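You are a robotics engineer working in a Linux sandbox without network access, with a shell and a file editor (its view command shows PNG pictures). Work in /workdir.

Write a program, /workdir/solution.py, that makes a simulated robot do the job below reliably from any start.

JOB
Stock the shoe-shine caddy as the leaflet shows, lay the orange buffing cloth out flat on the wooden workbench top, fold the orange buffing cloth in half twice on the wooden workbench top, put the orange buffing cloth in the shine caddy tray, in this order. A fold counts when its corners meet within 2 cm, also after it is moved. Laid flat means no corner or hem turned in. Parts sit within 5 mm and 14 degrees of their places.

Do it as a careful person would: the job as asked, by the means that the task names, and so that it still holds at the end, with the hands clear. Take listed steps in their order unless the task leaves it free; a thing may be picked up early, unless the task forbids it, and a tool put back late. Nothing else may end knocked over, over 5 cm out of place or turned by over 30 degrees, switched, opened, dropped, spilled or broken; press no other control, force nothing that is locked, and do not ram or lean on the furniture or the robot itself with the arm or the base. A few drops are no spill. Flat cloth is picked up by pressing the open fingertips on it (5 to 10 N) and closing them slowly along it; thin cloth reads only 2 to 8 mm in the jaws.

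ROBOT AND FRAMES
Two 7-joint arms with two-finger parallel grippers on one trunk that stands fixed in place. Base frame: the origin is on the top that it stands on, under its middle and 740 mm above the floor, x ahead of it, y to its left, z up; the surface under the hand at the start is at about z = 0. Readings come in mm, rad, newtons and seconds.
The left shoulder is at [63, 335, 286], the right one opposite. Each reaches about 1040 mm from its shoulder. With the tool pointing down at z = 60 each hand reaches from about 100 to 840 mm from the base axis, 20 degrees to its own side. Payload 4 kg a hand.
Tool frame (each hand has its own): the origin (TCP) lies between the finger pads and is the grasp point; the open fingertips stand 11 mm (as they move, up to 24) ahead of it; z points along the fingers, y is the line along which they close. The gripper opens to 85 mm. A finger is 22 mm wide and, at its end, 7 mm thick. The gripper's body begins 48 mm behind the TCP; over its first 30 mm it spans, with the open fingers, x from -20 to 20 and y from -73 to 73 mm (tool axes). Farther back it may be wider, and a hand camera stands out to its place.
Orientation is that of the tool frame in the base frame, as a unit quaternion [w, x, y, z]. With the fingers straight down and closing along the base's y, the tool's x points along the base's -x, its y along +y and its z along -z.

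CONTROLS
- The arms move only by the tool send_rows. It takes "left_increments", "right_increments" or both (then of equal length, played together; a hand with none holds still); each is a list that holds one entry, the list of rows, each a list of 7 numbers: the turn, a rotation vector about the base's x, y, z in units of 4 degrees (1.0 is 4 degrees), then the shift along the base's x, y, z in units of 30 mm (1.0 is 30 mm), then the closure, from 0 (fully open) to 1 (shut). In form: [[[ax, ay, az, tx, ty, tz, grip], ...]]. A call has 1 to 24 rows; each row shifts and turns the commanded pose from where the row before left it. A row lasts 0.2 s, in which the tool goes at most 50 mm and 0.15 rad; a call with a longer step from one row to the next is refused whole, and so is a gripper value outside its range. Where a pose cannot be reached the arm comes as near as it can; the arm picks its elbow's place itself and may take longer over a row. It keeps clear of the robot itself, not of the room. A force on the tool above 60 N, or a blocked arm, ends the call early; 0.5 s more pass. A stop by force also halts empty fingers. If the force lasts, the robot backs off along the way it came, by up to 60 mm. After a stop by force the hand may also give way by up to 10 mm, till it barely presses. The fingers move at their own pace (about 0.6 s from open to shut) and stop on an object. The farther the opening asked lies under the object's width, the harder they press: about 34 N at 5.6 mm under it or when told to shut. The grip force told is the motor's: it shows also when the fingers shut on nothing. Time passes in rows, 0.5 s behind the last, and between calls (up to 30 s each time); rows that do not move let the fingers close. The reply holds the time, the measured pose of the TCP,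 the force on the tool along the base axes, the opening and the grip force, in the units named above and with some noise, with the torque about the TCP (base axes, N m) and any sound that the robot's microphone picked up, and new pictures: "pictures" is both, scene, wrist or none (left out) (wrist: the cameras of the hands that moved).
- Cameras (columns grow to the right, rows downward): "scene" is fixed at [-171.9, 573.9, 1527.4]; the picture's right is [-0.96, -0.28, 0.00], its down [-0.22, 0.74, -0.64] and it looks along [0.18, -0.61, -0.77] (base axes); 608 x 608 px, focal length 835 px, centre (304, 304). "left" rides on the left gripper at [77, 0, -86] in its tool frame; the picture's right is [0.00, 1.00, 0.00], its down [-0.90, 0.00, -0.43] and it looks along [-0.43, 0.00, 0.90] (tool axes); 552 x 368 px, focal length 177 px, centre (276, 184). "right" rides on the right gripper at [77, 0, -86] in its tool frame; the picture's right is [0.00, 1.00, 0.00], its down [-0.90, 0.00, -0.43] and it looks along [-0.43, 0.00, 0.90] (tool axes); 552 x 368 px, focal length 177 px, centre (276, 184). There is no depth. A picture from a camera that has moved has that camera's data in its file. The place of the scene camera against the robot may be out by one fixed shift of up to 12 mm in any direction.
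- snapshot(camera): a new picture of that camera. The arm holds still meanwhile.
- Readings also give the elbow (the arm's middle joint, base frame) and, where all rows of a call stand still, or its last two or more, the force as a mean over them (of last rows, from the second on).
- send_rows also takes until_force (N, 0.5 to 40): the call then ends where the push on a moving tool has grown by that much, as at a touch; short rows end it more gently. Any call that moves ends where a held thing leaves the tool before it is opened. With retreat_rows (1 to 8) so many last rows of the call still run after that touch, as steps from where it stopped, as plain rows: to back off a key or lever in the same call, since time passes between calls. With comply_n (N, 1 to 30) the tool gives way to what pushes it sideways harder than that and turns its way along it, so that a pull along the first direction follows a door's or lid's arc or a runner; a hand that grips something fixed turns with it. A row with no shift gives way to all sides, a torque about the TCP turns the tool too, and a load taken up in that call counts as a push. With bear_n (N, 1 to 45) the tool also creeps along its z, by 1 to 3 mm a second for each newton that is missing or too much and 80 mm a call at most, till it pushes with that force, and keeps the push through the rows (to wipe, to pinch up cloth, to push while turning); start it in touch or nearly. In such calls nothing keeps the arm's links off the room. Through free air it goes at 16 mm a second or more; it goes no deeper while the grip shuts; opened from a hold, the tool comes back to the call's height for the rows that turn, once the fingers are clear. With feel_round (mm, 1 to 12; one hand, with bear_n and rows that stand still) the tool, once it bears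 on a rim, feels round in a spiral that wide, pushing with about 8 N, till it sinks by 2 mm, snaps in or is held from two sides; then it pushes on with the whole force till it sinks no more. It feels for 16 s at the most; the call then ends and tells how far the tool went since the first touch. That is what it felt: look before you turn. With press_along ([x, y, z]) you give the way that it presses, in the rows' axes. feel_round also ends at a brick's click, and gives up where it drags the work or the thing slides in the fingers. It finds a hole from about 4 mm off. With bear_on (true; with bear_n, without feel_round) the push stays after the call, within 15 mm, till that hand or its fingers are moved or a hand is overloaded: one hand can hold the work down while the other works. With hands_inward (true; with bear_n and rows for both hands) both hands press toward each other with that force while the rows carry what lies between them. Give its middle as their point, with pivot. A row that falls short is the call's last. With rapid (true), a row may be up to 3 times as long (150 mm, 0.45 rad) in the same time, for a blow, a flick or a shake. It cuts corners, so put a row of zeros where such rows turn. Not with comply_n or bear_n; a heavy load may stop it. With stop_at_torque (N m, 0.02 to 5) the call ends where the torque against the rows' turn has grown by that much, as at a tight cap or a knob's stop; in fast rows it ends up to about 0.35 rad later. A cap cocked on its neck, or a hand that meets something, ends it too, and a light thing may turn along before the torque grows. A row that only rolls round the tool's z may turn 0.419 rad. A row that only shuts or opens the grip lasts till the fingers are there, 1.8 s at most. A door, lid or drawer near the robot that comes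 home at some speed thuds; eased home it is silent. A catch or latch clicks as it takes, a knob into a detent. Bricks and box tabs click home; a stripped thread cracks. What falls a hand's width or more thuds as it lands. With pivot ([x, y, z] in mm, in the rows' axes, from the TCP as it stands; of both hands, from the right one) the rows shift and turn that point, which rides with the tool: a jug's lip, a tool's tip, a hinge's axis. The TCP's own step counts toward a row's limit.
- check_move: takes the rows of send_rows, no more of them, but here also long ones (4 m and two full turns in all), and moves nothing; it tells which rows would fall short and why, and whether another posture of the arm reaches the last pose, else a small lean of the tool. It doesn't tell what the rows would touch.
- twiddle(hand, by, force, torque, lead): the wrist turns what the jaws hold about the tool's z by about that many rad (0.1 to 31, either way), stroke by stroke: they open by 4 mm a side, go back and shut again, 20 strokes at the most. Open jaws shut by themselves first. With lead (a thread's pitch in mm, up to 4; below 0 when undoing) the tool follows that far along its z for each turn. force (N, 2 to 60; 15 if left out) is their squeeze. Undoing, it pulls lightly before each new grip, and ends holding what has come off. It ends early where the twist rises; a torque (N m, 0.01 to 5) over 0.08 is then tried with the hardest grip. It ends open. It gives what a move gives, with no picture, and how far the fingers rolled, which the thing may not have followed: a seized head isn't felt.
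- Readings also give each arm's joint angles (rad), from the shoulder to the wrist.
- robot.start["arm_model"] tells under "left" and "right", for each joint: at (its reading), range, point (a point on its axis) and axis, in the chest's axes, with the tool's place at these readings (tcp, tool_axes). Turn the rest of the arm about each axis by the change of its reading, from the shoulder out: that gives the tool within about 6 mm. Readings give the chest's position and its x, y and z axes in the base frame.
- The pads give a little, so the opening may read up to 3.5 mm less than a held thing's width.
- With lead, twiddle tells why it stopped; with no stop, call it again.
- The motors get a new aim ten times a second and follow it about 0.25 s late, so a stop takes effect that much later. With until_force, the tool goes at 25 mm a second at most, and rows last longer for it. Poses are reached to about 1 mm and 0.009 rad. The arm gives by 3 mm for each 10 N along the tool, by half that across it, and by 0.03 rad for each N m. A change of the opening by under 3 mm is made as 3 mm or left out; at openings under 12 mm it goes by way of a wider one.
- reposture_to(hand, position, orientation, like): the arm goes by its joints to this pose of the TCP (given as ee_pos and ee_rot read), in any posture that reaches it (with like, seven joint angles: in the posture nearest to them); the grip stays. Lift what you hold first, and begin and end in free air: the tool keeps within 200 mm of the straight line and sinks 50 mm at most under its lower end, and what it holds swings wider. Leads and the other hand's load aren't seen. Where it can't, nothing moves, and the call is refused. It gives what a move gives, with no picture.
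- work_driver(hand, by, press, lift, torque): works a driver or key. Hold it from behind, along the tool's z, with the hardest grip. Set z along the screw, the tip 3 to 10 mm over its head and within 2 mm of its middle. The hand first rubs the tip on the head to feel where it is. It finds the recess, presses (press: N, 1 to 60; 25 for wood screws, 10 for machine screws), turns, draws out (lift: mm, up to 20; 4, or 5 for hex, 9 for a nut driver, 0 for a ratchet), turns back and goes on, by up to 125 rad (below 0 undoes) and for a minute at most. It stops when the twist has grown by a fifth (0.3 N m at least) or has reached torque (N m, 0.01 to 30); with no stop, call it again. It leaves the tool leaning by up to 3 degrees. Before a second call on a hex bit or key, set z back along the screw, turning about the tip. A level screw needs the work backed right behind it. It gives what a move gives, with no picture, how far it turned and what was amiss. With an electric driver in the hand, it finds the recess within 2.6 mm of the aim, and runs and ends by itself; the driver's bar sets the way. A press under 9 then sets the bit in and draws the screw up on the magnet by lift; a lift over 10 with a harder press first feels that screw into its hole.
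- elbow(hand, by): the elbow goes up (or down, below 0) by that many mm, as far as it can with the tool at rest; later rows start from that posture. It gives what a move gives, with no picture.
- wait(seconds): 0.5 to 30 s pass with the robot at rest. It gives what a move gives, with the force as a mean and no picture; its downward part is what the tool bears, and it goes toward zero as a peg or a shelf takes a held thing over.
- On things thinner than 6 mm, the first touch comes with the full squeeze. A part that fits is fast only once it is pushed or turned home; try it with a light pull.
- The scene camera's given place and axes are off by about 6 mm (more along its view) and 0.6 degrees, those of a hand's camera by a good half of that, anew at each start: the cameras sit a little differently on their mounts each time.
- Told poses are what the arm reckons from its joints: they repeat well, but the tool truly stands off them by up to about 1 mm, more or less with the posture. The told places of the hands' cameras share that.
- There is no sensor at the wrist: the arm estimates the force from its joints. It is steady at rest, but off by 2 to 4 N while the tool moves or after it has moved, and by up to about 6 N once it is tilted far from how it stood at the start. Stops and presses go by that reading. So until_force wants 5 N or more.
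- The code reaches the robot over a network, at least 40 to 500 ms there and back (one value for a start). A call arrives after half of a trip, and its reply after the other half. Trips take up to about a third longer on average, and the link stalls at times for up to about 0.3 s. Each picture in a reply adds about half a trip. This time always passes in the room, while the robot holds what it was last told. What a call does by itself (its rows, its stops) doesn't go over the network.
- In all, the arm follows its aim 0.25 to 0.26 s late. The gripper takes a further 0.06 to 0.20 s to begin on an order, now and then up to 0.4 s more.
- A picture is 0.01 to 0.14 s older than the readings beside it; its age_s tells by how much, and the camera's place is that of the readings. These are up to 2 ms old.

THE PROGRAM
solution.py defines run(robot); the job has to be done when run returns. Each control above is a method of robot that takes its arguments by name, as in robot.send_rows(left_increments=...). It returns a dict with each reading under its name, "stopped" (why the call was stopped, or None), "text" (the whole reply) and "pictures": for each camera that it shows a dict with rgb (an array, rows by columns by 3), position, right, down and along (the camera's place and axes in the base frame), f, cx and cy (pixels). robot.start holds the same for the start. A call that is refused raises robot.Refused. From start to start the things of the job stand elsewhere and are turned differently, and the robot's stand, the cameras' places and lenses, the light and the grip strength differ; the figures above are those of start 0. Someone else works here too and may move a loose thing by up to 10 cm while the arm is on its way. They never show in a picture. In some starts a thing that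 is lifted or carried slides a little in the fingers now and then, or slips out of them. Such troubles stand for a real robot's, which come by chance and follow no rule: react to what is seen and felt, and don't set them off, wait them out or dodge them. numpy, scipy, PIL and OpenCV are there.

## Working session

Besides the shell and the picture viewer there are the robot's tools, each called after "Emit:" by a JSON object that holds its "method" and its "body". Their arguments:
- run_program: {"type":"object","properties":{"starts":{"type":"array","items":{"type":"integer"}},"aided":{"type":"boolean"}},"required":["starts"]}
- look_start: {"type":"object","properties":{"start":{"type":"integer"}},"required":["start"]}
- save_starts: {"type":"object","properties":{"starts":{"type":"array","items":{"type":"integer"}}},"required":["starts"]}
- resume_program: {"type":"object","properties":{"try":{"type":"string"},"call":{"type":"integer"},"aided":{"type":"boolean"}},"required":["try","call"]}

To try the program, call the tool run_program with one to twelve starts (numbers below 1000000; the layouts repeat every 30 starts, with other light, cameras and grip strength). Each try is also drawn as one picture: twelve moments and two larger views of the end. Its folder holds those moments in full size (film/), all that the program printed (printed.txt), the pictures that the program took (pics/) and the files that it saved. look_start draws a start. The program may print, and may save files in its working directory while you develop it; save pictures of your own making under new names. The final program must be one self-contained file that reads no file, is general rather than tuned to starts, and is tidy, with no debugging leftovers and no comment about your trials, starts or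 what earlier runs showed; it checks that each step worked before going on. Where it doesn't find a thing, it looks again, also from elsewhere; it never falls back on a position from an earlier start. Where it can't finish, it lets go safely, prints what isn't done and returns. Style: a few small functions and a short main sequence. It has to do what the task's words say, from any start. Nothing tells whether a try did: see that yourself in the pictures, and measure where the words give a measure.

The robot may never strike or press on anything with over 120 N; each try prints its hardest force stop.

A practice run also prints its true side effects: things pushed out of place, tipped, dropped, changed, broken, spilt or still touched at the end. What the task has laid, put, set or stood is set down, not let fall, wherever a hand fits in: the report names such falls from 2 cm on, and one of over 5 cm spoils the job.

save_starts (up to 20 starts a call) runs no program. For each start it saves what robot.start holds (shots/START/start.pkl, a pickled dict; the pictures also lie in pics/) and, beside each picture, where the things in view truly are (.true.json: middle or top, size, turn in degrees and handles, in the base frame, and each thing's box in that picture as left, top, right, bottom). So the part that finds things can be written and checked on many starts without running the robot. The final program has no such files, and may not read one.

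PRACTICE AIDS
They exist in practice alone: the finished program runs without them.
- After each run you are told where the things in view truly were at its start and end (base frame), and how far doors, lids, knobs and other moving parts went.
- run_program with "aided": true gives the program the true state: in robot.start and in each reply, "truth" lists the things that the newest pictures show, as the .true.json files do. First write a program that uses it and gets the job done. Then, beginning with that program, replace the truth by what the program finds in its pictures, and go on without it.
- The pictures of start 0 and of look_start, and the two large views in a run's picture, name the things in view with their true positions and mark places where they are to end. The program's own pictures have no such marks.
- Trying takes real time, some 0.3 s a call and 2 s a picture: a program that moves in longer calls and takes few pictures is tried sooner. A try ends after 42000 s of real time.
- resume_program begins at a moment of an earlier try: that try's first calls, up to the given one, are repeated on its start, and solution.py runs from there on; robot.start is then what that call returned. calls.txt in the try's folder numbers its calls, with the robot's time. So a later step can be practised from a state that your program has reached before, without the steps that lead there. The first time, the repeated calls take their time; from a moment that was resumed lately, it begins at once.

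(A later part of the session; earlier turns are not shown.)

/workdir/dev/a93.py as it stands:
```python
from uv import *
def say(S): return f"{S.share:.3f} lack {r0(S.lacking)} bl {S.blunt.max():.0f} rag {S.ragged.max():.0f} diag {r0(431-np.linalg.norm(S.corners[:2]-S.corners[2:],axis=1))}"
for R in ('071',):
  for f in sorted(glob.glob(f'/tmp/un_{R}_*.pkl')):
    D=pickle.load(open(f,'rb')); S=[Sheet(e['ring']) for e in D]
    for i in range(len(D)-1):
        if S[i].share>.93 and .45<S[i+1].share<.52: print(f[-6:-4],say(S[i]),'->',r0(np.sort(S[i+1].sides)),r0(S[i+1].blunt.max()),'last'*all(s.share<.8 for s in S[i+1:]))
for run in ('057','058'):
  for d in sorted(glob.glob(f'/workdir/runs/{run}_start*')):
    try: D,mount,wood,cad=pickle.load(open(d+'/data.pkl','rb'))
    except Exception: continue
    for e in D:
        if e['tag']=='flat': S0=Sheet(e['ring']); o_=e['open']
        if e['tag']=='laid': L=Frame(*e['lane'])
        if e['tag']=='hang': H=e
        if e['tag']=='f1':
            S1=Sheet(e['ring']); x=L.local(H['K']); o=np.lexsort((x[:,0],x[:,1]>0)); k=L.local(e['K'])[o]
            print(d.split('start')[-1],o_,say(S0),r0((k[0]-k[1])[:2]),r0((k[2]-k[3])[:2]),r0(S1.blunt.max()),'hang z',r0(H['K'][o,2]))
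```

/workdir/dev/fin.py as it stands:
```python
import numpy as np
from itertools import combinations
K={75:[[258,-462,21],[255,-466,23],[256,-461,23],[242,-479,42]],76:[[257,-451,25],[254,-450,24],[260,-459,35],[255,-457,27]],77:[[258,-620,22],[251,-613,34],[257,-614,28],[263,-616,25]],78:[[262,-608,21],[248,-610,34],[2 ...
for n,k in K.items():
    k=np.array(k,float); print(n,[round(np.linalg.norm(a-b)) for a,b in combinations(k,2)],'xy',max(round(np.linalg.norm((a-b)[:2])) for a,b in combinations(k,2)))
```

```bash
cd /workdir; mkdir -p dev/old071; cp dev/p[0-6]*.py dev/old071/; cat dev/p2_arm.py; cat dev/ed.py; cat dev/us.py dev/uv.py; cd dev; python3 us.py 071
```

```text
# ---------------------------------------------------------------- arms

HOVER = 310.0
RESTS = {'left': (60, 15, 430, 0.6), 'right': (290, -480, 390, 2.5)}
LEANS = np.r_[[0 * UP], 0.22 * heading(np.arange(6) * np.pi / 3), 0.46 * heading((np.arange(8) + 0.5) * np.pi / 4)]


class Unfinished(Exception):
    """A step of the job could not be done."""


def require(done, otherwise):
    if not done:
        raise Unfinished(otherwise)


def pointing(yaw, pitch=0.0):
    """Tool axes with the fingers down and the camera behind them as seen along yaw.

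    A pitch above zero swings the fingers away from the camera's side.
    """
    return turn(times(yaw, UP)) @ turn(times(pitch, [0, -1, 0])) @ np.diag([-1.0, 1.0, -1.0])


def tip_ahead(gap):
    """How far the fingertips stand ahead of the TCP."""
    return 24 - 13 * (gap / OPEN) ** 2.4


def hand_balls(gap):
    """Balls (x, y, z, radius in the tool frame) that fill the hand."""
    finger = [(x, 3.5, z, 3.7) for x in (-7.5, 7.5) for z in (-3.7, -15)]
    finger += [(0, 7, -33, 12), (0, 13, -50, 15), (0, 11, -73, 20)]
    fingers = [(x, side * (gap / 2 + y), tip_ahead(gap) + z, r) for x, y, z, r in finger for side in (-1, 1)]
    fingers += [(0, side * y, z, 9) for y, z in ((55 + 0.08 * gap, -63 - 0.28 * gap), (41 + 0.28 * gap, -45 - 0.22 * gap)) for side in (-1, 1)]
    body = [(0, 0, -88, 40), (0, 0, -130, 43), (0, 0, -190, 48), (0, 0, -250, 48), (0, 0, -HAND, 56), (50, 0, -105, 18),
            (86, 0, -102, 26), (52, 26, -165, 27), (52, -26, -165, 27), (-48, 0, -118, 20)]
    return np.array(fingers + body, float)


class Hand:
    """One arm, with its latest readings. Methods that take a pose also take arrays of poses."""

    def __init__(self, robot, side):
        self.robot, self.side, self.model, self.walls = robot, side, robot.start['arm_model'][side], [SLAB]
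        self.shoulder = robot.start['chest position'] + at_height(self.model['point'][0], 0)
        self.mount, self.rest = np.zeros(6), (np.array(RESTS[side][:3], float), pointing(RESTS[side][3]))
        self.read(robot.start)
        self.opening = OPEN

    def read(self, reply):
        self.pos = np.array(reply[self.side + '_ee_pos'], float)
        self.rot = Rotation.from_quat(np.roll(reply[self.side + '_ee_rot'], -1)).as_matrix()
        self.gap, self.force = reply[self.side + '_finger_gap'], np.array(reply[self.side + '_contact_force'], float)
        self.joints, self.time = reply[self.side + '_joint angles'], reply['time_s']

    def raise_elbow(self):
        """Brings an elbow that has strayed to the side back to the top."""
        if abs(self.joints[2]) > 0.22:
            with suppress(self.robot.Refused):
                self.read(self.robot.elbow(hand=self.side, by=60))

    def look(self):
        return View(self.robot.snapshot(camera=self.side)['pictures'][self.side], self.pos, self.rot, self.gap, self.mount)

    def posture(self, pos, rot):
        """The elbow, the joint angles and the room left to the arm's limits, with the elbow at its highest."""
        out = pos - HAND * rot[..., 2] - self.shoulder
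        span, azimuth = np.linalg.norm(out, axis=-1), bearing(out)
        shoulder = arccos(out[..., 2] / span) - arccos((UPPER_ARM ** 2 + span ** 2 - FOREARM ** 2) / (2 * UPPER_ARM * span))
        upper = times(np.sin(shoulder), heading(azimuth)) + times(np.cos(shoulder), UP)
        fore, across = unit(out - UPPER_ARM * upper), heading(azimuth + np.pi / 2)
        hinge = np.cross(fore, rot[..., 2])
        swivel = np.arctan2(dot(hinge, np.cross(across, fore)), dot(hinge, across))
        bend, twist = arccos(dot(fore, rot[..., 2])), np.arctan2(dot(hinge, rot[..., 0]), -dot(hinge, rot[..., 1]))
        inward, sideways = bend * np.cos(swivel), bend * np.sin(swivel)
        sideways = np.sign(sideways) * np.maximum(abs(sideways) - 0.3, 0)  # the elbow takes up a small sideways bend
        flip = np.where(-inward > abs(sideways), -1, 1)
        roll = np.arctan2(flip * sideways, flip * inward)
        twist = wrapped(twist + swivel - roll)
        angles = np.min([2.04 - bend, 3.05 - abs(twist), shoulder + 0.45], axis=0)
        joints = [azimuth, shoulder, 0 * span, arccos(dot(upper, fore)), roll, flip * bend, twist]
        return self.shoulder + UPPER_ARM * upper, np.stack(joints, -1), np.min([span - 243, 730 - span, 150 * angles], axis=0)

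    def elbows(self, path):
        """Where the elbow drifts while the tool follows a path, the joints turning as little as they can."""
        joints, model, elbows = np.array(self.joints, float), self.model, []
        for goal, aim in path + path[-1:]:
            origin, rot, points, axes = self.robot.start['chest position'], np.eye(3), [], []
            for axis, point, angle in zip(model['axis'], model['point'], joints - model['at']):
                points, axes = points + [origin + rot @ point], axes + [rot @ axis]
                rot = turn(angle * axes[-1]) @ rot
                origin = points[-1] - rot @ point
            pos, rot = origin + rot @ model['tcp'], rot @ np.transpose(model['tool_axes'])
            slopes = np.c_[np.cross(axes, pos - points), np.multiply(axes, 300)]
            joints += slopes @ np.linalg.solve(slopes.T @ slopes + 100 * np.eye(6), np.r_[goal - pos, 300 * between(rot, aim)])
            joints = np.clip(joints, *np.transpose(model['range']))
            elbows.append(points[3])
        return np.array(elbows)

    def balls(self, pos, rot, gap):
        """The centres and the radii of balls that fill the hand and the arm."""
        hand, elbow, wrist = hand_balls(gap), self.posture(pos, rot)[0], pos - HAND * rot[..., 2]
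        arm = [wrist + k / 4 * (elbow - wrist) for k in (1, 2, 3, 4)] + [elbow + k / 5 * (self.shoulder - elbow) for k in (1, 2, 3)]
        centres = hand[:, :3] @ np.swapaxes(rot, -1, -2) + pos[..., None, :]
        return np.concatenate([centres, np.stack(arm, -2)], -2), np.r_[hand[:, 3], 56, 56, 56, 70, 56, 56, 56]

    def room(self, pos, rot, gap, solids):
        """The least room that a pose leaves, to the arm's limits or to the solids."""
        return np.minimum(self.posture(pos, rot)[2], clearance(*self.balls(pos, rot, gap), solids))

    def eased(self, point, rot, solids, ahead=0.0, gap=OPEN):
        """The pose that puts the place so far ahead of the TCP on the point, leant to gain room; and that room."""
        rots = turn(LEANS) @ rot[..., None, :, :]
        room = self.room(point[..., None, :] - ahead * rots[..., 2], rots, gap, solids)
        best = (np.minimum(room, 25) - 20 * np.linalg.norm(LEANS, axis=1)).argmax(-1)[..., None]
        rot = np.take_along_axis(rots, best[..., None, None], -3)[..., 0, :, :]
        return point - ahead * rot[..., 2], rot, np.take_along_axis(room, best, -1)[..., 0]

    def rests(self):
        return np.linalg.norm(self.pos - self.rest[0]) < 20

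    def at_rest(self):
        return Solid(self.rest[0] + 180 * UP, [85, 0, 205])

    def way(self, start, goal, shares):
        """Poses on the straight way; the turn about the vertical goes the way round that the wrist can follow."""
        ends = []
        for pos, rot in (start, goal):
            lean = unit(np.cross(-UP, rot[:, 2])) * arccos(-rot[2, 2])
            about = np.pi + self.posture(pos, rot)[1][[0, 6]].sum()
            ends.append(np.r_[pos, lean, about + wrapped(bearing(-turn(-lean) @ rot[:, 0]) - about)])
        states = ends[0] + np.outer(shares, ends[1] - ends[0])
        return list(zip(states[:, :3], turn(states[:, 3:6]) @ pointing(states[:, 6])))


def rows_for(paths, openings):
    return {hand.side + '_increments': [[
        [*np.degrees(between(a[1], b[1])) / 4, *(b[0] - a[0]) / 30, float(np.clip(1 - opening / OPEN, 0, 1))]
        for a, b, opening in zip([(hand.pos, hand.rot)] + path, path, openings[hand])]] for hand, path in paths.items()}


def send(paths, openings, **options):
    """Plays one pose and one opening a row. Returns False if the hands did not get to the end."""
    hands = list(paths)
    for first in range(0, len(paths[hands[0]]), 24):
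        part, opening = ({hand: rows[hand][first:first + 24] for hand in hands} for rows in (paths, openings))
        reply = hands[0].robot.send_rows(**rows_for(part, opening), **options)
        for hand in hands:
            hand.read(reply)
            hand.opening = opening[hand][-1]
        if reply['stopped'] or any(np.linalg.norm(hand.pos - part[hand][-1][0]) > 12
                                   or np.linalg.norm(between(hand.rot, part[hand][-1][1])) > 0.09 for hand in hands):
            return False
    return True


def paths_through(goals, step, angle):
    paths = {hand: [(hand.pos, hand.rot)] for hand in goals[0]}
    for goal in goals:
        rows = 1
        for hand, path in paths.items():
            fine = hand.way(path[-1], goal[hand], np.linspace(0, 1, 11))
            rows = max(rows, np.linalg.norm(fine[-1][0] - fine[0][0]) / step,
                       10 * max(np.linalg.norm(between(a[1], b[1])) for a, b in zip(fine, fine[1:])) / angle)
        for hand, path in paths.items():
            path += hand.way(path[-1], goal[hand], np.linspace(0, 1, int(np.ceil(rows)) + 1)[1:])
    return {hand: path[1:] for hand, path in paths.items()}


def move(*goals, step=42, angle=0.125, **options):
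    """Takes the hands through the goals, each a dict of hand to pose. Returns whether they got there."""
    paths = paths_through(goals, step, angle)
    return send(paths, {hand: [hand.opening] * len(path) for hand, path in paths.items()}, **options)


def can_move(*goals):
    """Whether the arms can follow the goals, with their elbows clear of the walls."""
    for hand, path in paths_through(goals, 20, 0.07).items():
        room = clearance(hand.elbows(path)[:, None], 80, hand.walls)
        if room.min() < min(room[0] - 3, 0):
            return False
    paths = paths_through(goals, 1000, 1.5)
    robot = next(iter(paths)).robot
    try:
        reply = robot.check_move(**rows_for(paths, {hand: [hand.opening] * len(path) for hand, path in paths.items()}))
    except robot.Refused:
        return False
    return 'would fall short' not in reply['text']


def grip(hands, opening, rows=1, **options):
    """Brings the fingers to an opening."""
    return send({hand: [(hand.pos, hand.rot)] * rows for hand in hands},
                {hand: np.linspace(hand.opening, opening, rows + 1)[1:] for hand in hands}, **options)


def shift(hands, by, **options):
    return move({hand: (hand.pos + by, hand.rot) for hand in hands}, **options)


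def rise(hands, solids):
    low = [hand for hand in hands if hand.pos[2] < HOVER - 10]
    return not low or move({hand: hand.eased(at_height(hand.pos, HOVER), hand.rot, solids, gap=hand.opening)[:2] for hand in low})


def swing(hand, pos, rot):
    """Goes to a pose high over the bench and takes up the posture with the elbow at its highest."""
    like = hand.posture(pos, rot)[1] * np.where(np.arange(7) % 2, 1, hand.model['axis'][0][2])
    try:
        hand.read(hand.robot.reposture_to(hand=hand.side, position=pos.tolist(), like=like.tolist(),
                                          orientation=np.roll(Rotation.from_matrix(rot).as_quat(), 1).tolist()))
    except hand.robot.Refused:
        return can_move({hand: (pos, rot)}) and move({hand: (pos, rot)})
    return np.linalg.norm(hand.pos - pos) < 6


def stand_by(hand):
    """Takes a hand out of the way, to its own side."""
    return hand.rests() or swing(hand, *hand.rest)


def take_places(hands, poses):
    """Swings the hands to their poses or out of the way; if they cannot pass each other, by way of their rests.

    With a wall at its back, the left arm has no room to swing round the right one.
    """
    def go(hand):
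        return swing(hand, *poses[hand]) if hand in poses else stand_by(hand)

    (left, right), order = hands, sorted(hands[::-1], key=lambda hand: hand in poses)
    if clearance(left.shoulder[None], 250, left.walls) < 0 and (left in poses or not left.rests()) and stand_by(right):
        order = hands
    if all(map(go, order)):
        return True
    for hand in hands + hands:
        stand_by(hand)
    return all(map(go, order))


def poses_along(hand, poses):
    """The places and the axes of the tool at short steps along a way."""
    steps = [step for a, b in zip(poses, poses[1:]) for step in hand.way(a, b, np.linspace(0, 1, 13))]
    return tuple(np.array(values) for values in zip(*steps))


def travel(hand, pose, solids, high=False):
    """Takes a hand to a pose, over whatever stands between. By the high way the arm also takes up its best posture."""
    for up in () if high else (0, 60, 130):
        way = [(at_height(pos, max(hand.pos[2], pose[0][2]) + up), rot) for pos, rot in ((hand.pos, hand.rot), pose)]
        goals = [{hand: step} for step in way + [pose]]
        if hand.room(*poses_along(hand, way), hand.opening, solids).min() > 12 and can_move(*goals):
            return move(*goals)
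    over = [hand.eased(at_height(pos, max(pos[2], HOVER)), rot, solids)[:2] for pos, rot in ((hand.pos, hand.rot), pose)]
    return move({hand: over[0]}) and swing(hand, *over[1]) and move({hand: pose})


def look_from(hand, point, yaw, solids, high=False, pitch=0.0):
    """Takes a picture from the point, or from as much higher as it takes to have room."""
    hand.opening = OPEN
    for up in (0, 40, 80, 140, 220):
        pos, rot, room = hand.eased(point + UP * up, pointing(yaw, pitch), solids)
        if room > 4 and travel(hand, (pos, rot), solids, high):
            break
    return hand.look()


class Solid:
    """A box, or a cylinder about its own z whose half sizes are (radius, 0, half its length)."""

    def __init__(self, centre, half, axes=np.eye(3)):
        self.centre, self.half, self.axes = np.array(centre, float), np.array(half, float), axes

    def distance(self, points):
        x, y, z = np.abs(np.tensordot(self.axes, points - self.centre, (0, -1)))
        x, y = (np.hypot(x, y), 0 * y - 1e3) if self.half[1] == 0 else (x, y)
        x, y, z = x - self.half[0], y - self.half[1], z - self.half[2]
        outside = np.sqrt(np.maximum(x, 0) ** 2 + np.maximum(y, 0) ** 2 + np.maximum(z, 0) ** 2)
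        return outside + np.minimum(np.maximum(np.maximum(x, y), z), 0)


SLAB = Solid([0, 0, -500], [3000, 3000, 500])


def clearance(centres, radii, solids):
    return np.min([(solid.distance(centres) - radii).min(-1) for solid in solids], axis=0)


def apart(a, b):
    """The room between two arms, each given by its balls."""
    (centres_a, radii_a), (centres_b, radii_b) = ((centres[..., radii > 10, :], radii[radii > 10]) for centres, radii in (a, b))
    distance = np.linalg.norm(centres_a[..., None, :] - centres_b[..., None, :, :], axis=-1)
    return (distance - radii_a[:, None] - radii_b).min((-1, -2))


def robot_solids(hands):
    """The mast between the arms, and the arms' pedestals."""
    mast = [Solid([0, 0, 48], [50, 0, 48]), Solid([-18, 0, 106], [88, 30, 16]),
            Solid([-106, 0, 500], [20, 0, 410], turn([0, -0.265, 0]))]
    return mast + [Solid(at_height(hand.shoulder, 170), [48, 0, 170]) for hand in hands]
import re
class F:
    def __init__(s,p): s.p='/workdir/dev/'+p+'.py';s.s=open(s.p).read()
    def sub(s,name,new,kind='def'):
        m=re.search(r'^%s %s[(:].*?(?=^\n\n|\Z)'%(kind,name),s.s,re.S|re.M);assert m,name
        s.s=s.s[:m.start()]+new.lstrip('\n')+s.s[m.end()+(0 if new else 2):]
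    def rep(s,a,b,n=1):
        assert s.s.count(a)==n,(a,s.s.count(a));s.s=s.s.replace(a,b)
    def __enter__(s): return s
    def __exit__(s,t,*a):
        if t is None: open(s.p,'w').write(s.s)
# us.py RUN [starts]: action sequences of an un-aided run: action share/lacking/blunt
from lib import *
import re
for f in sorted(glob.glob(f'/tmp/un_{sys.argv[1]}_*.pkl')):
    n=f[:-4].split('_')[-1]
    if sys.argv[2:] and n not in sys.argv[2:]: continue
    out=[]
    for i,e in enumerate(pickle.load(open(f,'rb'))):
        S=Sheet(e['ring']); runs=[len(x) for x in re.findall('c([se]+)',e['kinds'])]
        a=f'\n  [{i}]S' if runs and max(runs)>=15 else ''.join(map(str,runs))+':' if runs else '='
        if a=='=' and out: a=out.pop()[0]
        out.append((a,f'{100*S.share:.0f}'+(f'/{S.lacking.max():.0f}/{S.blunt.max():.0f}' if S.share>.75 else '')))
    print(n,' '.join(a+b for a,b in out).replace('\n  ',''))
from lib import *
def view_of(e,gap=36):
    f=e['file']; p={a:np.array(v) if isinstance(v,list) else v for a,v in json.load(open(f)).items()}; p['rgb']=cv2.imread(f[:-4]+'png')[:,:,::-1].copy()
    rot=np.array([p['right'],p['down'],p['along']]).T@np.array([[0,1,0],[-.903,0,-.43],[-.43,0,.903]]); pos=p['position']-rot@[77,0,-86]
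    return View(p,pos,rot,gap,np.zeros(6))
def seq(R,n): return pickle.load(open(f'/tmp/un_{R}_{n}.pkl','rb'))
75 =15 [2]S22 [3]S38 [4]S68 7:66 [7]S76/88/19 [9]S94/21/7 7:94/12/6 11:48 7:47 10:46 9:24 7:24 10:24 5:21 [20]S32 [21]S30 7:29 [24]S28 [26]S40 [27]S60 [29]S89/31/29 111111:88/33/19 [31]S93/26/11 1111:93/15/13 7:93/13/11 7:94/12/10 11:48 7:48 10:47 9:24 7:24 10:24 5:23
76 =23 [1]S37 [2]S44 [4]S87/64/26 [6]S87/51/29 11:87/52/31 12:65 [11]S98/6/11 11:97/6/7 11:50 [16]S47 [18]S44 [20]S46 [22]S35 [23]S63 9:25 [27]S28 [28]S37 [29]S68 [31]S91/37/17 1111:92/34/12 7:95/13/10 7:95/13/10 7:95/15/9 7:94/11/7 11:47 [40]S50 [42]S96/11/8 7:96/13/8 7:95/9/7 10:47 [48]S48 [50]S53 [52]S93/11/47 [53]S90/28/52 12:70 [56]S29 [58]S48 [60]S46 [62]S28 [63]S24 [64]S25 [65]S36 [66]S42 [68]S42 [70]S93/16/47 [71]S85/45/43 12:70 [73]S90/31/17 1111:94/17/10 7:96/12/9 11:49 7:49 10:47 9:26 7:26 10:25 5:24
77 =19 [1]S25 [3]S30 [4]S51 [6]S86/35/28 [7]S96/9/8 1111:96/8/7 10:49 7:49 10:48 8:25 7:25 10:25 5:24
78 =18 [2]S51 [3]S51 [5]S56 7:52 [8]S39 [9]S43 [11]S45 [13]S49 [15]S81/46/11 [16]S85/41/12 [17]S90/49/19 111111:91/51/20 11:91/49/21 11:91/47/20 13:73 [22]S83/54/21 [23]S81/38/26 [24]S76/81/12 [26]S80/56/15 [27]S80/47/11 [29]S88/33/10 11:87/31/9 7:90/29/13 7:89/27/10 [34]S90/30/10 7:89/26/8 12:68 7:65 [40]S36 [42]S48 [44]S66 [45]S35 [46]S69 [48]S88/45/16 111111:91/28/8 7:92/26/3 7:94/15/4 7:95/9/5 11:49 7:49 10:48 9:24 7:25 10:25 5:24
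79 =19 [2]S34 [3]S83/48/18 [4]S90/30/10 7:91/47/10 7:91/44/10 12:67 [8]S88/36/11 11:88/38/9 [10]S89/19/15 11:90/23/15 12:65 [14]S92/27/23 1111:87/50/20 [16]S92/29/27 1111:87/46/31 13:69 7:63 [21]S64 [23]S77/90/46 [25]S78/84/21 [27]S41 [28]S70 [30]S41 [32]S39 [33]S32 [35]S21 [37]S29 [39]S35 [41]S37 [43]S67 9:55 9:68 [49]S59 [51]S56 [53]S56 [55]S34 [56]S62 [58]S62 [60]S62 [62]S60 [64]S62 [66]S40 [67]S60 [69]S60 [71]S59 [73]S58 [75]S32 [76]S77/66/21 [77]S75/66/19 [79]S65 [81]S81/38/41 [82]S66 [84]S79/88/18 [86]S91/30/40 [87]S90/38/43 12:66 [90]S94/15/17 1111:94/11/14 11:96/8/14 7:97/9/12 7:96/8/11 11:95/9/13 7:97/6/12 7:96/8/7 10:49 7:49 10:47 9:25 7:25 10:25 6:17 [106]S33 [107]S39 [109]S31 [111]S37 [113]S31 [114]S37 [116]S74 [117]S75/82/23 [118]S73 [119]S72 [120]S35 [122]S63 [124]S33 [125]S86/42/18 1111:90/28/9 7:90/28/5 7:89/31/7 [129]S94/17/17 11:93/19/19 12:76/52/33 [132]S93/18/13 11:93/15/14 7:94/13/12 7:94/13/12 7:95/16/11 11:94/14/12 7:94/13/11 7:94/13/11 [140]S95/14/8 11:96/12/6 7:94/12/7 10:49 7:49 10:48 8:24 7:24 10:24 5:23
80 =22 [2]S43 [3]S63 [5]S86/46/16 1111:88/42/12 7:89/40/11 7:89/39/12 7:93/28/11 7:92/38/9 [11]S88/45/8 1111:91/38/11 7:91/30/11 7:90/37/7 13:65 [17]S85/34/7 11:95/15/6 7:95/9/5 10:49 7:49 10:47 9:24 7:24 10:24 5:23
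81 =17 [2]S36 [3]S77/87/31 [5]S87/47/9 11:89/45/13 7:94/27/11 7:96/22/11 [10]S96/21/12 11:95/22/10 7:96/18/10 7:95/18/11 7:95/23/9 13:78/61/19 [16]S85/34/18 [17]S86/41/11 7:87/51/10 7:87/52/12 14:72 [21]S90/33/20 11:91/32/12 7:93/30/6 7:93/25/10 7:94/19/22 [26]S95/28/8 7:94/20/6 7:94/27/9 12:67 [31]S92/23/34 111111:92/22/16 [33]S95/19/15 11:94/21/15 11:94/21/16 12:73 [37]S89/36/10 1111:92/25/7 7:92/26/6 [41]S92/26/7 11:93/24/6 7:93/26/7 12:75 [46]S88/35/21 111111:93/21/22 11:95/22/22 [49]S94/25/21 1111:93/24/21 11:93/24/20 13:64 [54]S85/41/21 [56]S92/20/18 11111111:87/32/23 11:93/21/22 11:94/20/21 12:72 [62]S81/59/19 [63]S85/36/17 [64]S81/61/26 [65]S87/35/17 1111:92/19/22 11:94/21/22 [69]S93/20/22 1111:93/24/21 11:94/23/21 14:77/69/26 [73]S89/25/13 111111:92/26/12 11:92/26/10 7:93/21/8 7:93/24/7 [79]S93/22/22 1111:91/27/30 11:92/26/28 12:73 [83]S35 [85]S74 [86]S83/61/26 [87]S89/25/28 11111111:92/17/27 [90]S84/62/17 13:76/84/16 [92]S94/21/9 1111:93/25/9 7:94/18/10 7:94/21/9 [96]S93/25/19 11:91/27/17 12:71 [100]S82/50/12 [102]S87/48/23 1111:89/41/24 11:93/20/15 [105]S53 [107]S52 [108]S63 [110]S83/64/13 [112]S79/50/19 [114]S90/43/12 1111:92/20/19 [116]S93/32/14 11:93/33/10 11:93/29/14 11:93/28/14 7:93/27/7 7:92/25/6 7:93/31/9 7:93/31/10 13:77/46/15 [125]S95/20/6 7:95/16/5 7:94/25/9 [128]S93/19/8 11:95/21/6 7:96/19/5 7:94/25/8 12:74 [133]S95/21/7 7:95/19/6 7:95/24/7 [136]S95/21/10 7:94/18/9 7:94/25/5 7:94/29/9 12:77/45/11 [141]S89/26/17 11111111:87/32/20
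82 =19 [3]S35 [4]S46 [6]S78/64/15 [7]S95/14/19 11:94/9/14 7:95/11/15 7:96/11/17 11:94/11/16 [12]S92/38/14 1111:91/35/13 7:91/27/12 7:96/8/23 12:76/63/26 [17]S96/14/7 11:98/4/7 11:98/2/6 11:50 [23]S49 [25]S50 [27]S94/25/11 11:93/25/12 7:93/29/8 7:93/27/8 [31]S89/30/16 11:89/30/18 12:74 [34]S84/57/10 [35]S85/61/10 12:77/41/23 [37]S95/17/8 11:96/18/9 7:96/19/6 7:96/18/7 [41]S95/28/6 7:94/25/6 7:96/16/6 7:96/15/7 7:97/9/4 10:49 10:48 10:48 8:25 7:25 7:25 10:24 5:24
83 =19 [1]S34 [2]S54 [4]S88/41/10 11:88/31/8 7:93/15/6 7:93/17/6 7:94/13/5 11:48 7:48 10:45 9:24 7:24 10:24 5:23
84 =20 [3]S37 [4]S45 [6]S71 [7]S90/59/10 11:93/32/10 7:94/21/6 7:93/12/7 7:96/10/7 7:97/7/7 10:50 10:50 10:49 8:25 7:25 7:25 10:25 5:24
85 =16 [2]S31 [3]S29 [5]S49 [7]S73 [8]S84/82/13 [9]S87/71/13 12:77/43/18 [11]S97/8/6 10:49 7:49 10:48 10:46 10:45 10:45 10:45 10:45 [22]S32 [23]S39 [25]S50 [27]S44 [29]S45 7:45 [32]S42 [33]S54 [35]S90/47/22 1111:88/44/23 [37]S91/19/43 14:75 [39]S92/17/6 7:95/13/9 7:94/13/8 11:48 7:48 10:47 8:24 7:25 10:24 5:23
86 =22 [2]S40 [3]S41 [5]S95/17/14 1111:96/6/18 1111:96/7/18 [8]S96/11/20 1111:95/9/19 12:66 [12]S97/8/13 11:98/6/6 7:87/34/6 [16]S98/4/5 11:98/6/7 11:48 7:48 10:46 10:46 9:25 7:25 10:25 5:23
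```

```bash
cd /workdir/dev; cat a94.py; python3 a94.py; python3 a93.py
```

```text
from uv import *
def one(name,S1,S,k):
    j=np.linalg.norm(S.corners-k.mean(0),axis=1).argmin(); a,b=unit(S.corners[j]-S.corners[[j-1,j-3]]); la,lb=S.length(a),S.length(b)
    if (la>lb)!=(S1.sides.max()>305): a,b=b,a
    k=k[np.argsort(k[:,2])]; r=np.r_[(k[1:]-k[0])@a,(k[1:]-k[0])@b]; print(name,'along2',r0(r[:3]),'hems',r0(r[3:]),'L',r0(S1.sides.max())); return r
if __name__=='__main__':
  exec(open('fin.py').read().split('for n,k')[0]); A=[]
  for n,k in K.items():
    D=seq('071',n); i0=max(j for j,e in enumerate(D) if area_of(e['ring'])/CLOTH**2>.8); r=one(n,Sheet(D[i0+1]['ring']),Sheet(D[-1]['ring']),np.array(k,float))
    if n not in (75,82,84): A.append(r)
  print(np.median(A,0).round(1)); A=[]
  for run in ('057','058'):
    for d in sorted(glob.glob(f'/workdir/runs/{run}_start*')):
      try: D=pickle.load(open(d+'/data.pkl','rb'))[0]
      except Exception: continue
      for e in D:
        if e['tag']=='f1': S1=Sheet(e['ring'])
        if e['tag']=='f2': v=e['V'].get('aside')
        if e['tag']=='f3' and np.ptp(e['K'],axis=0).max()<40:
            r=one(f"{d[-2:]} aside {v}",S1,Sheet(e['ring']),e['K'])
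            if d[-2:] not in ('52','54','62'): A.append(r)
  print(np.median(A,0).round(1))
  for R in ('060','071'):
    o=[]
    for f in sorted(glob.glob(f'/tmp/un_{R}_*.pkl')):
      D=pickle.load(open(f,'rb')); S=[Sheet(e['ring']) for e in D]
      o+=[f'{100*S[i].share:.0f}:{S[i].blunt.max():.0f}/{S[i].ragged.max():.0f}' for i in range(len(D)-1) if D[i]['h']<510 and abs(D[i]['h']-400)>.9 and abs(D[i+1]['h']-400)<1.5]
    print(*o)
75 along2 [-4, 1, -17] hems [-3, -2, -17] L 316
76 along2 [-1, -7, -9] hems [3, 1, 6] L 316
77 along2 [5, -1, -7] hems [-4, -6, -7] L 298
78 along2 [6, -7, -8] hems [-10, 0, -8] L 319
79 along2 [-11, -7, -20] hems [-5, -8, -14] L 300
80 along2 [-2, -6, -13] hems [0, -1, -2] L 318
82 along2 [-2, 3, -1] hems [-3, -5, -6] L 317
83 along2 [3, -6, -4] hems [-3, -13, -21] L 313
84 along2 [3, 4, 2] hems [-1, -6, -14] L 299
85 along2 [-21, -4, -7] hems [2, 1, 4] L 298
86 along2 [-1, -4, -8] hems [-11, 0, -1] L 316
[-1.1 -5.8 -7.9 -3.5 -0.8 -4.7]
33 aside None along2 [-2, 7, 1] hems [1, -1, -7] L 296
34 aside None along2 [3, 4, 4] hems [0, 1, -6] L 316
36 aside None along2 [-2, -2, -4] hems [1, 1, -1] L 294
t8 aside None along2 [-2, 6, 5] hems [-3, -1, -1] L 317
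43 aside 12 along2 [-5, -2, -10] hems [3, -3, -2] L 318
44 aside 12 along2 [2, -3, -5] hems [-1, 0, 0] L 293
45 aside 12 along2 [-3, 3, -2] hems [-1, 1, -4] L 294
45 aside 12 along2 [-1, -2, -1] hems [1, 0, -8] L 294
46 aside 12 along2 [13, 12, 4] hems [11, 10, 8] L 294
47 aside 12 along2 [3, 4, 3] hems [-1, 1, -7] L 316
48 aside 12 along2 [3, -3, -3] hems [-3, -9, -10] L 298
52 aside 12 along2 [0, -2, -1] hems [1, 2, 0] L 296
54 aside 12 along2 [-1, -9, -12] hems [2, 1, -1] L 313
62 aside 12 along2 [6, -4, -11] hems [-3, -3, -20] L 315
[-1.   2.9 -0.8  0.1 -0.1 -4.2]
47:9/7 24:7/5 46:9/7 45:11/7 47:7/5 23:10/7 48:8/6 24:5/3 47:9/7 24:5/3 45:7/5 24:7/4 46:6/7 24:5/3 44:9/7 44:10/7 23:7/5 47:12/8 24:5/4 48:6/5 24:7/5
46:12/8 24:7/4 47:9/7 24:8/6 47:12/8 25:7/4 48:11/9 25:5/3 48:10/8 25:10/6 47:8/6 48:11/9 24:4/2 47:9/8 24:5/3 48:6/5 24:5/4 45:19/15 24:7/5 49:11/8 25:5/4 47:10/8 24:7/5 46:9/8 25:6/4
75 0.940 lack [12, 7, 7, 10] bl 6 rag 4 diag [18, 8] -> [142, 144, 310, 312] 10 
75 0.940 lack [12, 6, 5, 12] bl 10 rag 7 diag [17, 8] -> [143, 144, 311, 316] 5 last
76 0.974 lack [4, 1, 6, 3] bl 7 rag 5 diag [8, 2] -> [144, 146, 322, 323] 15 
76 0.943 lack [10, 7, 4, 11] bl 7 rag 5 diag [23, 0] -> [129, 147, 311, 317] 8 
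76 0.955 lack [7, 6, 5, 9] bl 7 rag 6 diag [19, 0] -> [136, 138, 314, 318] 6 
76 0.961 lack [2, 12, 6, 2] bl 9 rag 6 diag [12, 3] -> [145, 146, 312, 316] 5 last
77 0.965 lack [6, 8, 1, 5] bl 7 rag 5 diag [9, 5] -> [156, 157, 290, 298] 6 last
78 0.952 lack [9, 7, 9, 5] bl 5 rag 4 diag [17, 4] -> [143, 144, 317, 319] 6 last
79 0.960 lack [6, 8, 4, 6] bl 7 rag 4 diag [7, 10] -> [142, 146, 314, 315] 5 
79 0.943 lack [10, 8, 4, 12] bl 7 rag 8 diag [18, 6] -> [152, 158, 287, 300] 7 last
80 0.954 lack [7, 9, 6, 6] bl 5 rag 6 diag [16, 5] -> [143, 146, 312, 318] 7 last
82 0.984 lack [2, 2, 2, 2] bl 6 rag 5 diag [5, 1] -> [140, 154, 313, 324] 19 
82 0.967 lack [6, 2, 4, 9] bl 4 rag 4 diag [3, 11] -> [143, 145, 314, 317] 5 last
83 0.936 lack [7, 7, 13, 12] bl 5 rag 5 diag [10, 18] -> [143, 145, 306, 313] 6 last
84 0.968 lack [5, 3, 4, 7] bl 7 rag 4 diag [10, 4] -> [153, 160, 295, 299] 8 last
85 0.966 lack [6, 0, 5, 8] bl 6 rag 5 diag [6, 8] -> [156, 157, 288, 295] 4 
85 0.944 lack [13, 4, 9, 7] bl 8 rag 5 diag [13, 11] -> [147, 159, 290, 298] 9 last
86 0.977 lack [6, 2, 2, 4] bl 7 rag 5 diag [5, 4] -> [137, 149, 314, 316] 7 last
32 0.98 0.971 lack [0, 5, 9, 4] bl 6 rag 4 diag [3, 10] [-1, -5] [-2, -4] 7 hang z [21, 14, 20, 13]
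33 0.99 0.977 lack [5, 5, 2, 2] bl 6 rag 4 diag [7, 3] [-5, 3] [-5, 1] 4 hang z [21, 19, 22, 16]
34 0.98 0.964 lack [5, 4, 6, 7] bl 5 rag 4 diag [6, 10] [-4, -5] [-3, -4] 6 hang z [17, 17, 15, 12]
36 0.98 0.971 lack [10, 3, 1, 4] bl 4 rag 3 diag [6, 7] [1, 1] [-1, -4] 6 hang z [19, 8, 16, 10]
42 1.0 0.968 lack [5, 5, 6, 3] bl 5 rag 4 diag [9, 5] [-4, 1] [-4, 1] 5 hang z [14, 13, 15, 13]
8 0.98 0.969 lack [3, 7, 5, 3] bl 8 rag 5 diag [10, 3] [0, 0] [0, -4] 9 hang z [21, 12, 19, 13]
35 0.99 0.971 lack [4, 6, 6, 2] bl 5 rag 4 diag [6, 7] [-54, -44] [-8, -2] 10 hang z [15, 20, 17, 14]
37 0.95 0.946 lack [2, 12, 9, 8] bl 6 rag 5 diag [9, 14] [-3, -3] [-1, -9] 9 hang z [15, 12, 14, 10]
43 0.97 0.946 lack [11, 7, 7, 8] bl 7 rag 5 diag [18, 5] [-7, 8] [-3, 2] 7 hang z [12, 8, 14, 10]
44 0.97 0.962 lack [6, 4, 7, 5] bl 5 rag 4 diag [11, 4] [-3, -2] [-2, -4] 5 hang z [18, 13, 18, 12]
45 0.98 0.960 lack [6, 8, 5, 5] bl 9 rag 6 diag [10, 7] [2, 14] [-3, 1] 7 hang z [22, 13, 18, 17]
45 0.98 0.960 lack [7, 6, 6, 3] bl 8 rag 6 diag [6, 10] [-4, 2] [29, 3] 6 hang z [18, 14, 21, 18]
46 0.99 0.970 lack [2, 4, 7, 4] bl 9 rag 7 diag [8, 4] [0, 2] [-3, 1] 6 hang z [20, 20, 19, 15]
47 0.97 0.962 lack [2, 9, 9, 3] bl 7 rag 5 diag [3, 14] [-2, -6] [-5, -6] 6 hang z [13, 8, 13, 9]
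47 0.99 0.971 lack [3, 2, 7, 4] bl 6 rag 4 diag [4, 8] [-6, -1] [-14, 10] 5 hang z [17, 12, 16, 15]
48 0.98 0.969 lack [5, 5, 2, 6] bl 7 rag 4 diag [9, 4] [-3, -2] [-1, -5] 7 hang z [16, 14, 20, 13]
52 0.99 0.971 lack [3, 3, 4, 7] bl 7 rag 5 diag [9, 3] [4, -5] [-8, 4] 6 hang z [12, 17, 17, 12]
54 0.97 0.952 lack [0, 12, 13, 4] bl 9 rag 10 diag [10, 10] [1, 1] [-6, -6] 8 hang z [12, 6, 15, 15]
59 0.98 0.970 lack [7, 3, 2, 7] bl 3 rag 3 diag [8, 5] [-1, 4] [-15, 13] 5 hang z [17, 11, 24, 14]
62 0.99 0.969 lack [3, 5, 5, 4] bl 11 rag 8 diag [9, 4] [-18, -4] [2, 2] 7 hang z [17, 27, 18, 10]
62 0.96 0.942 lack [6, 12, 5, 11] bl 8 rag 6 diag [5, 19] [-6, -6] [-4, -11] 8 hang z [14, 18, 19, 13]
```

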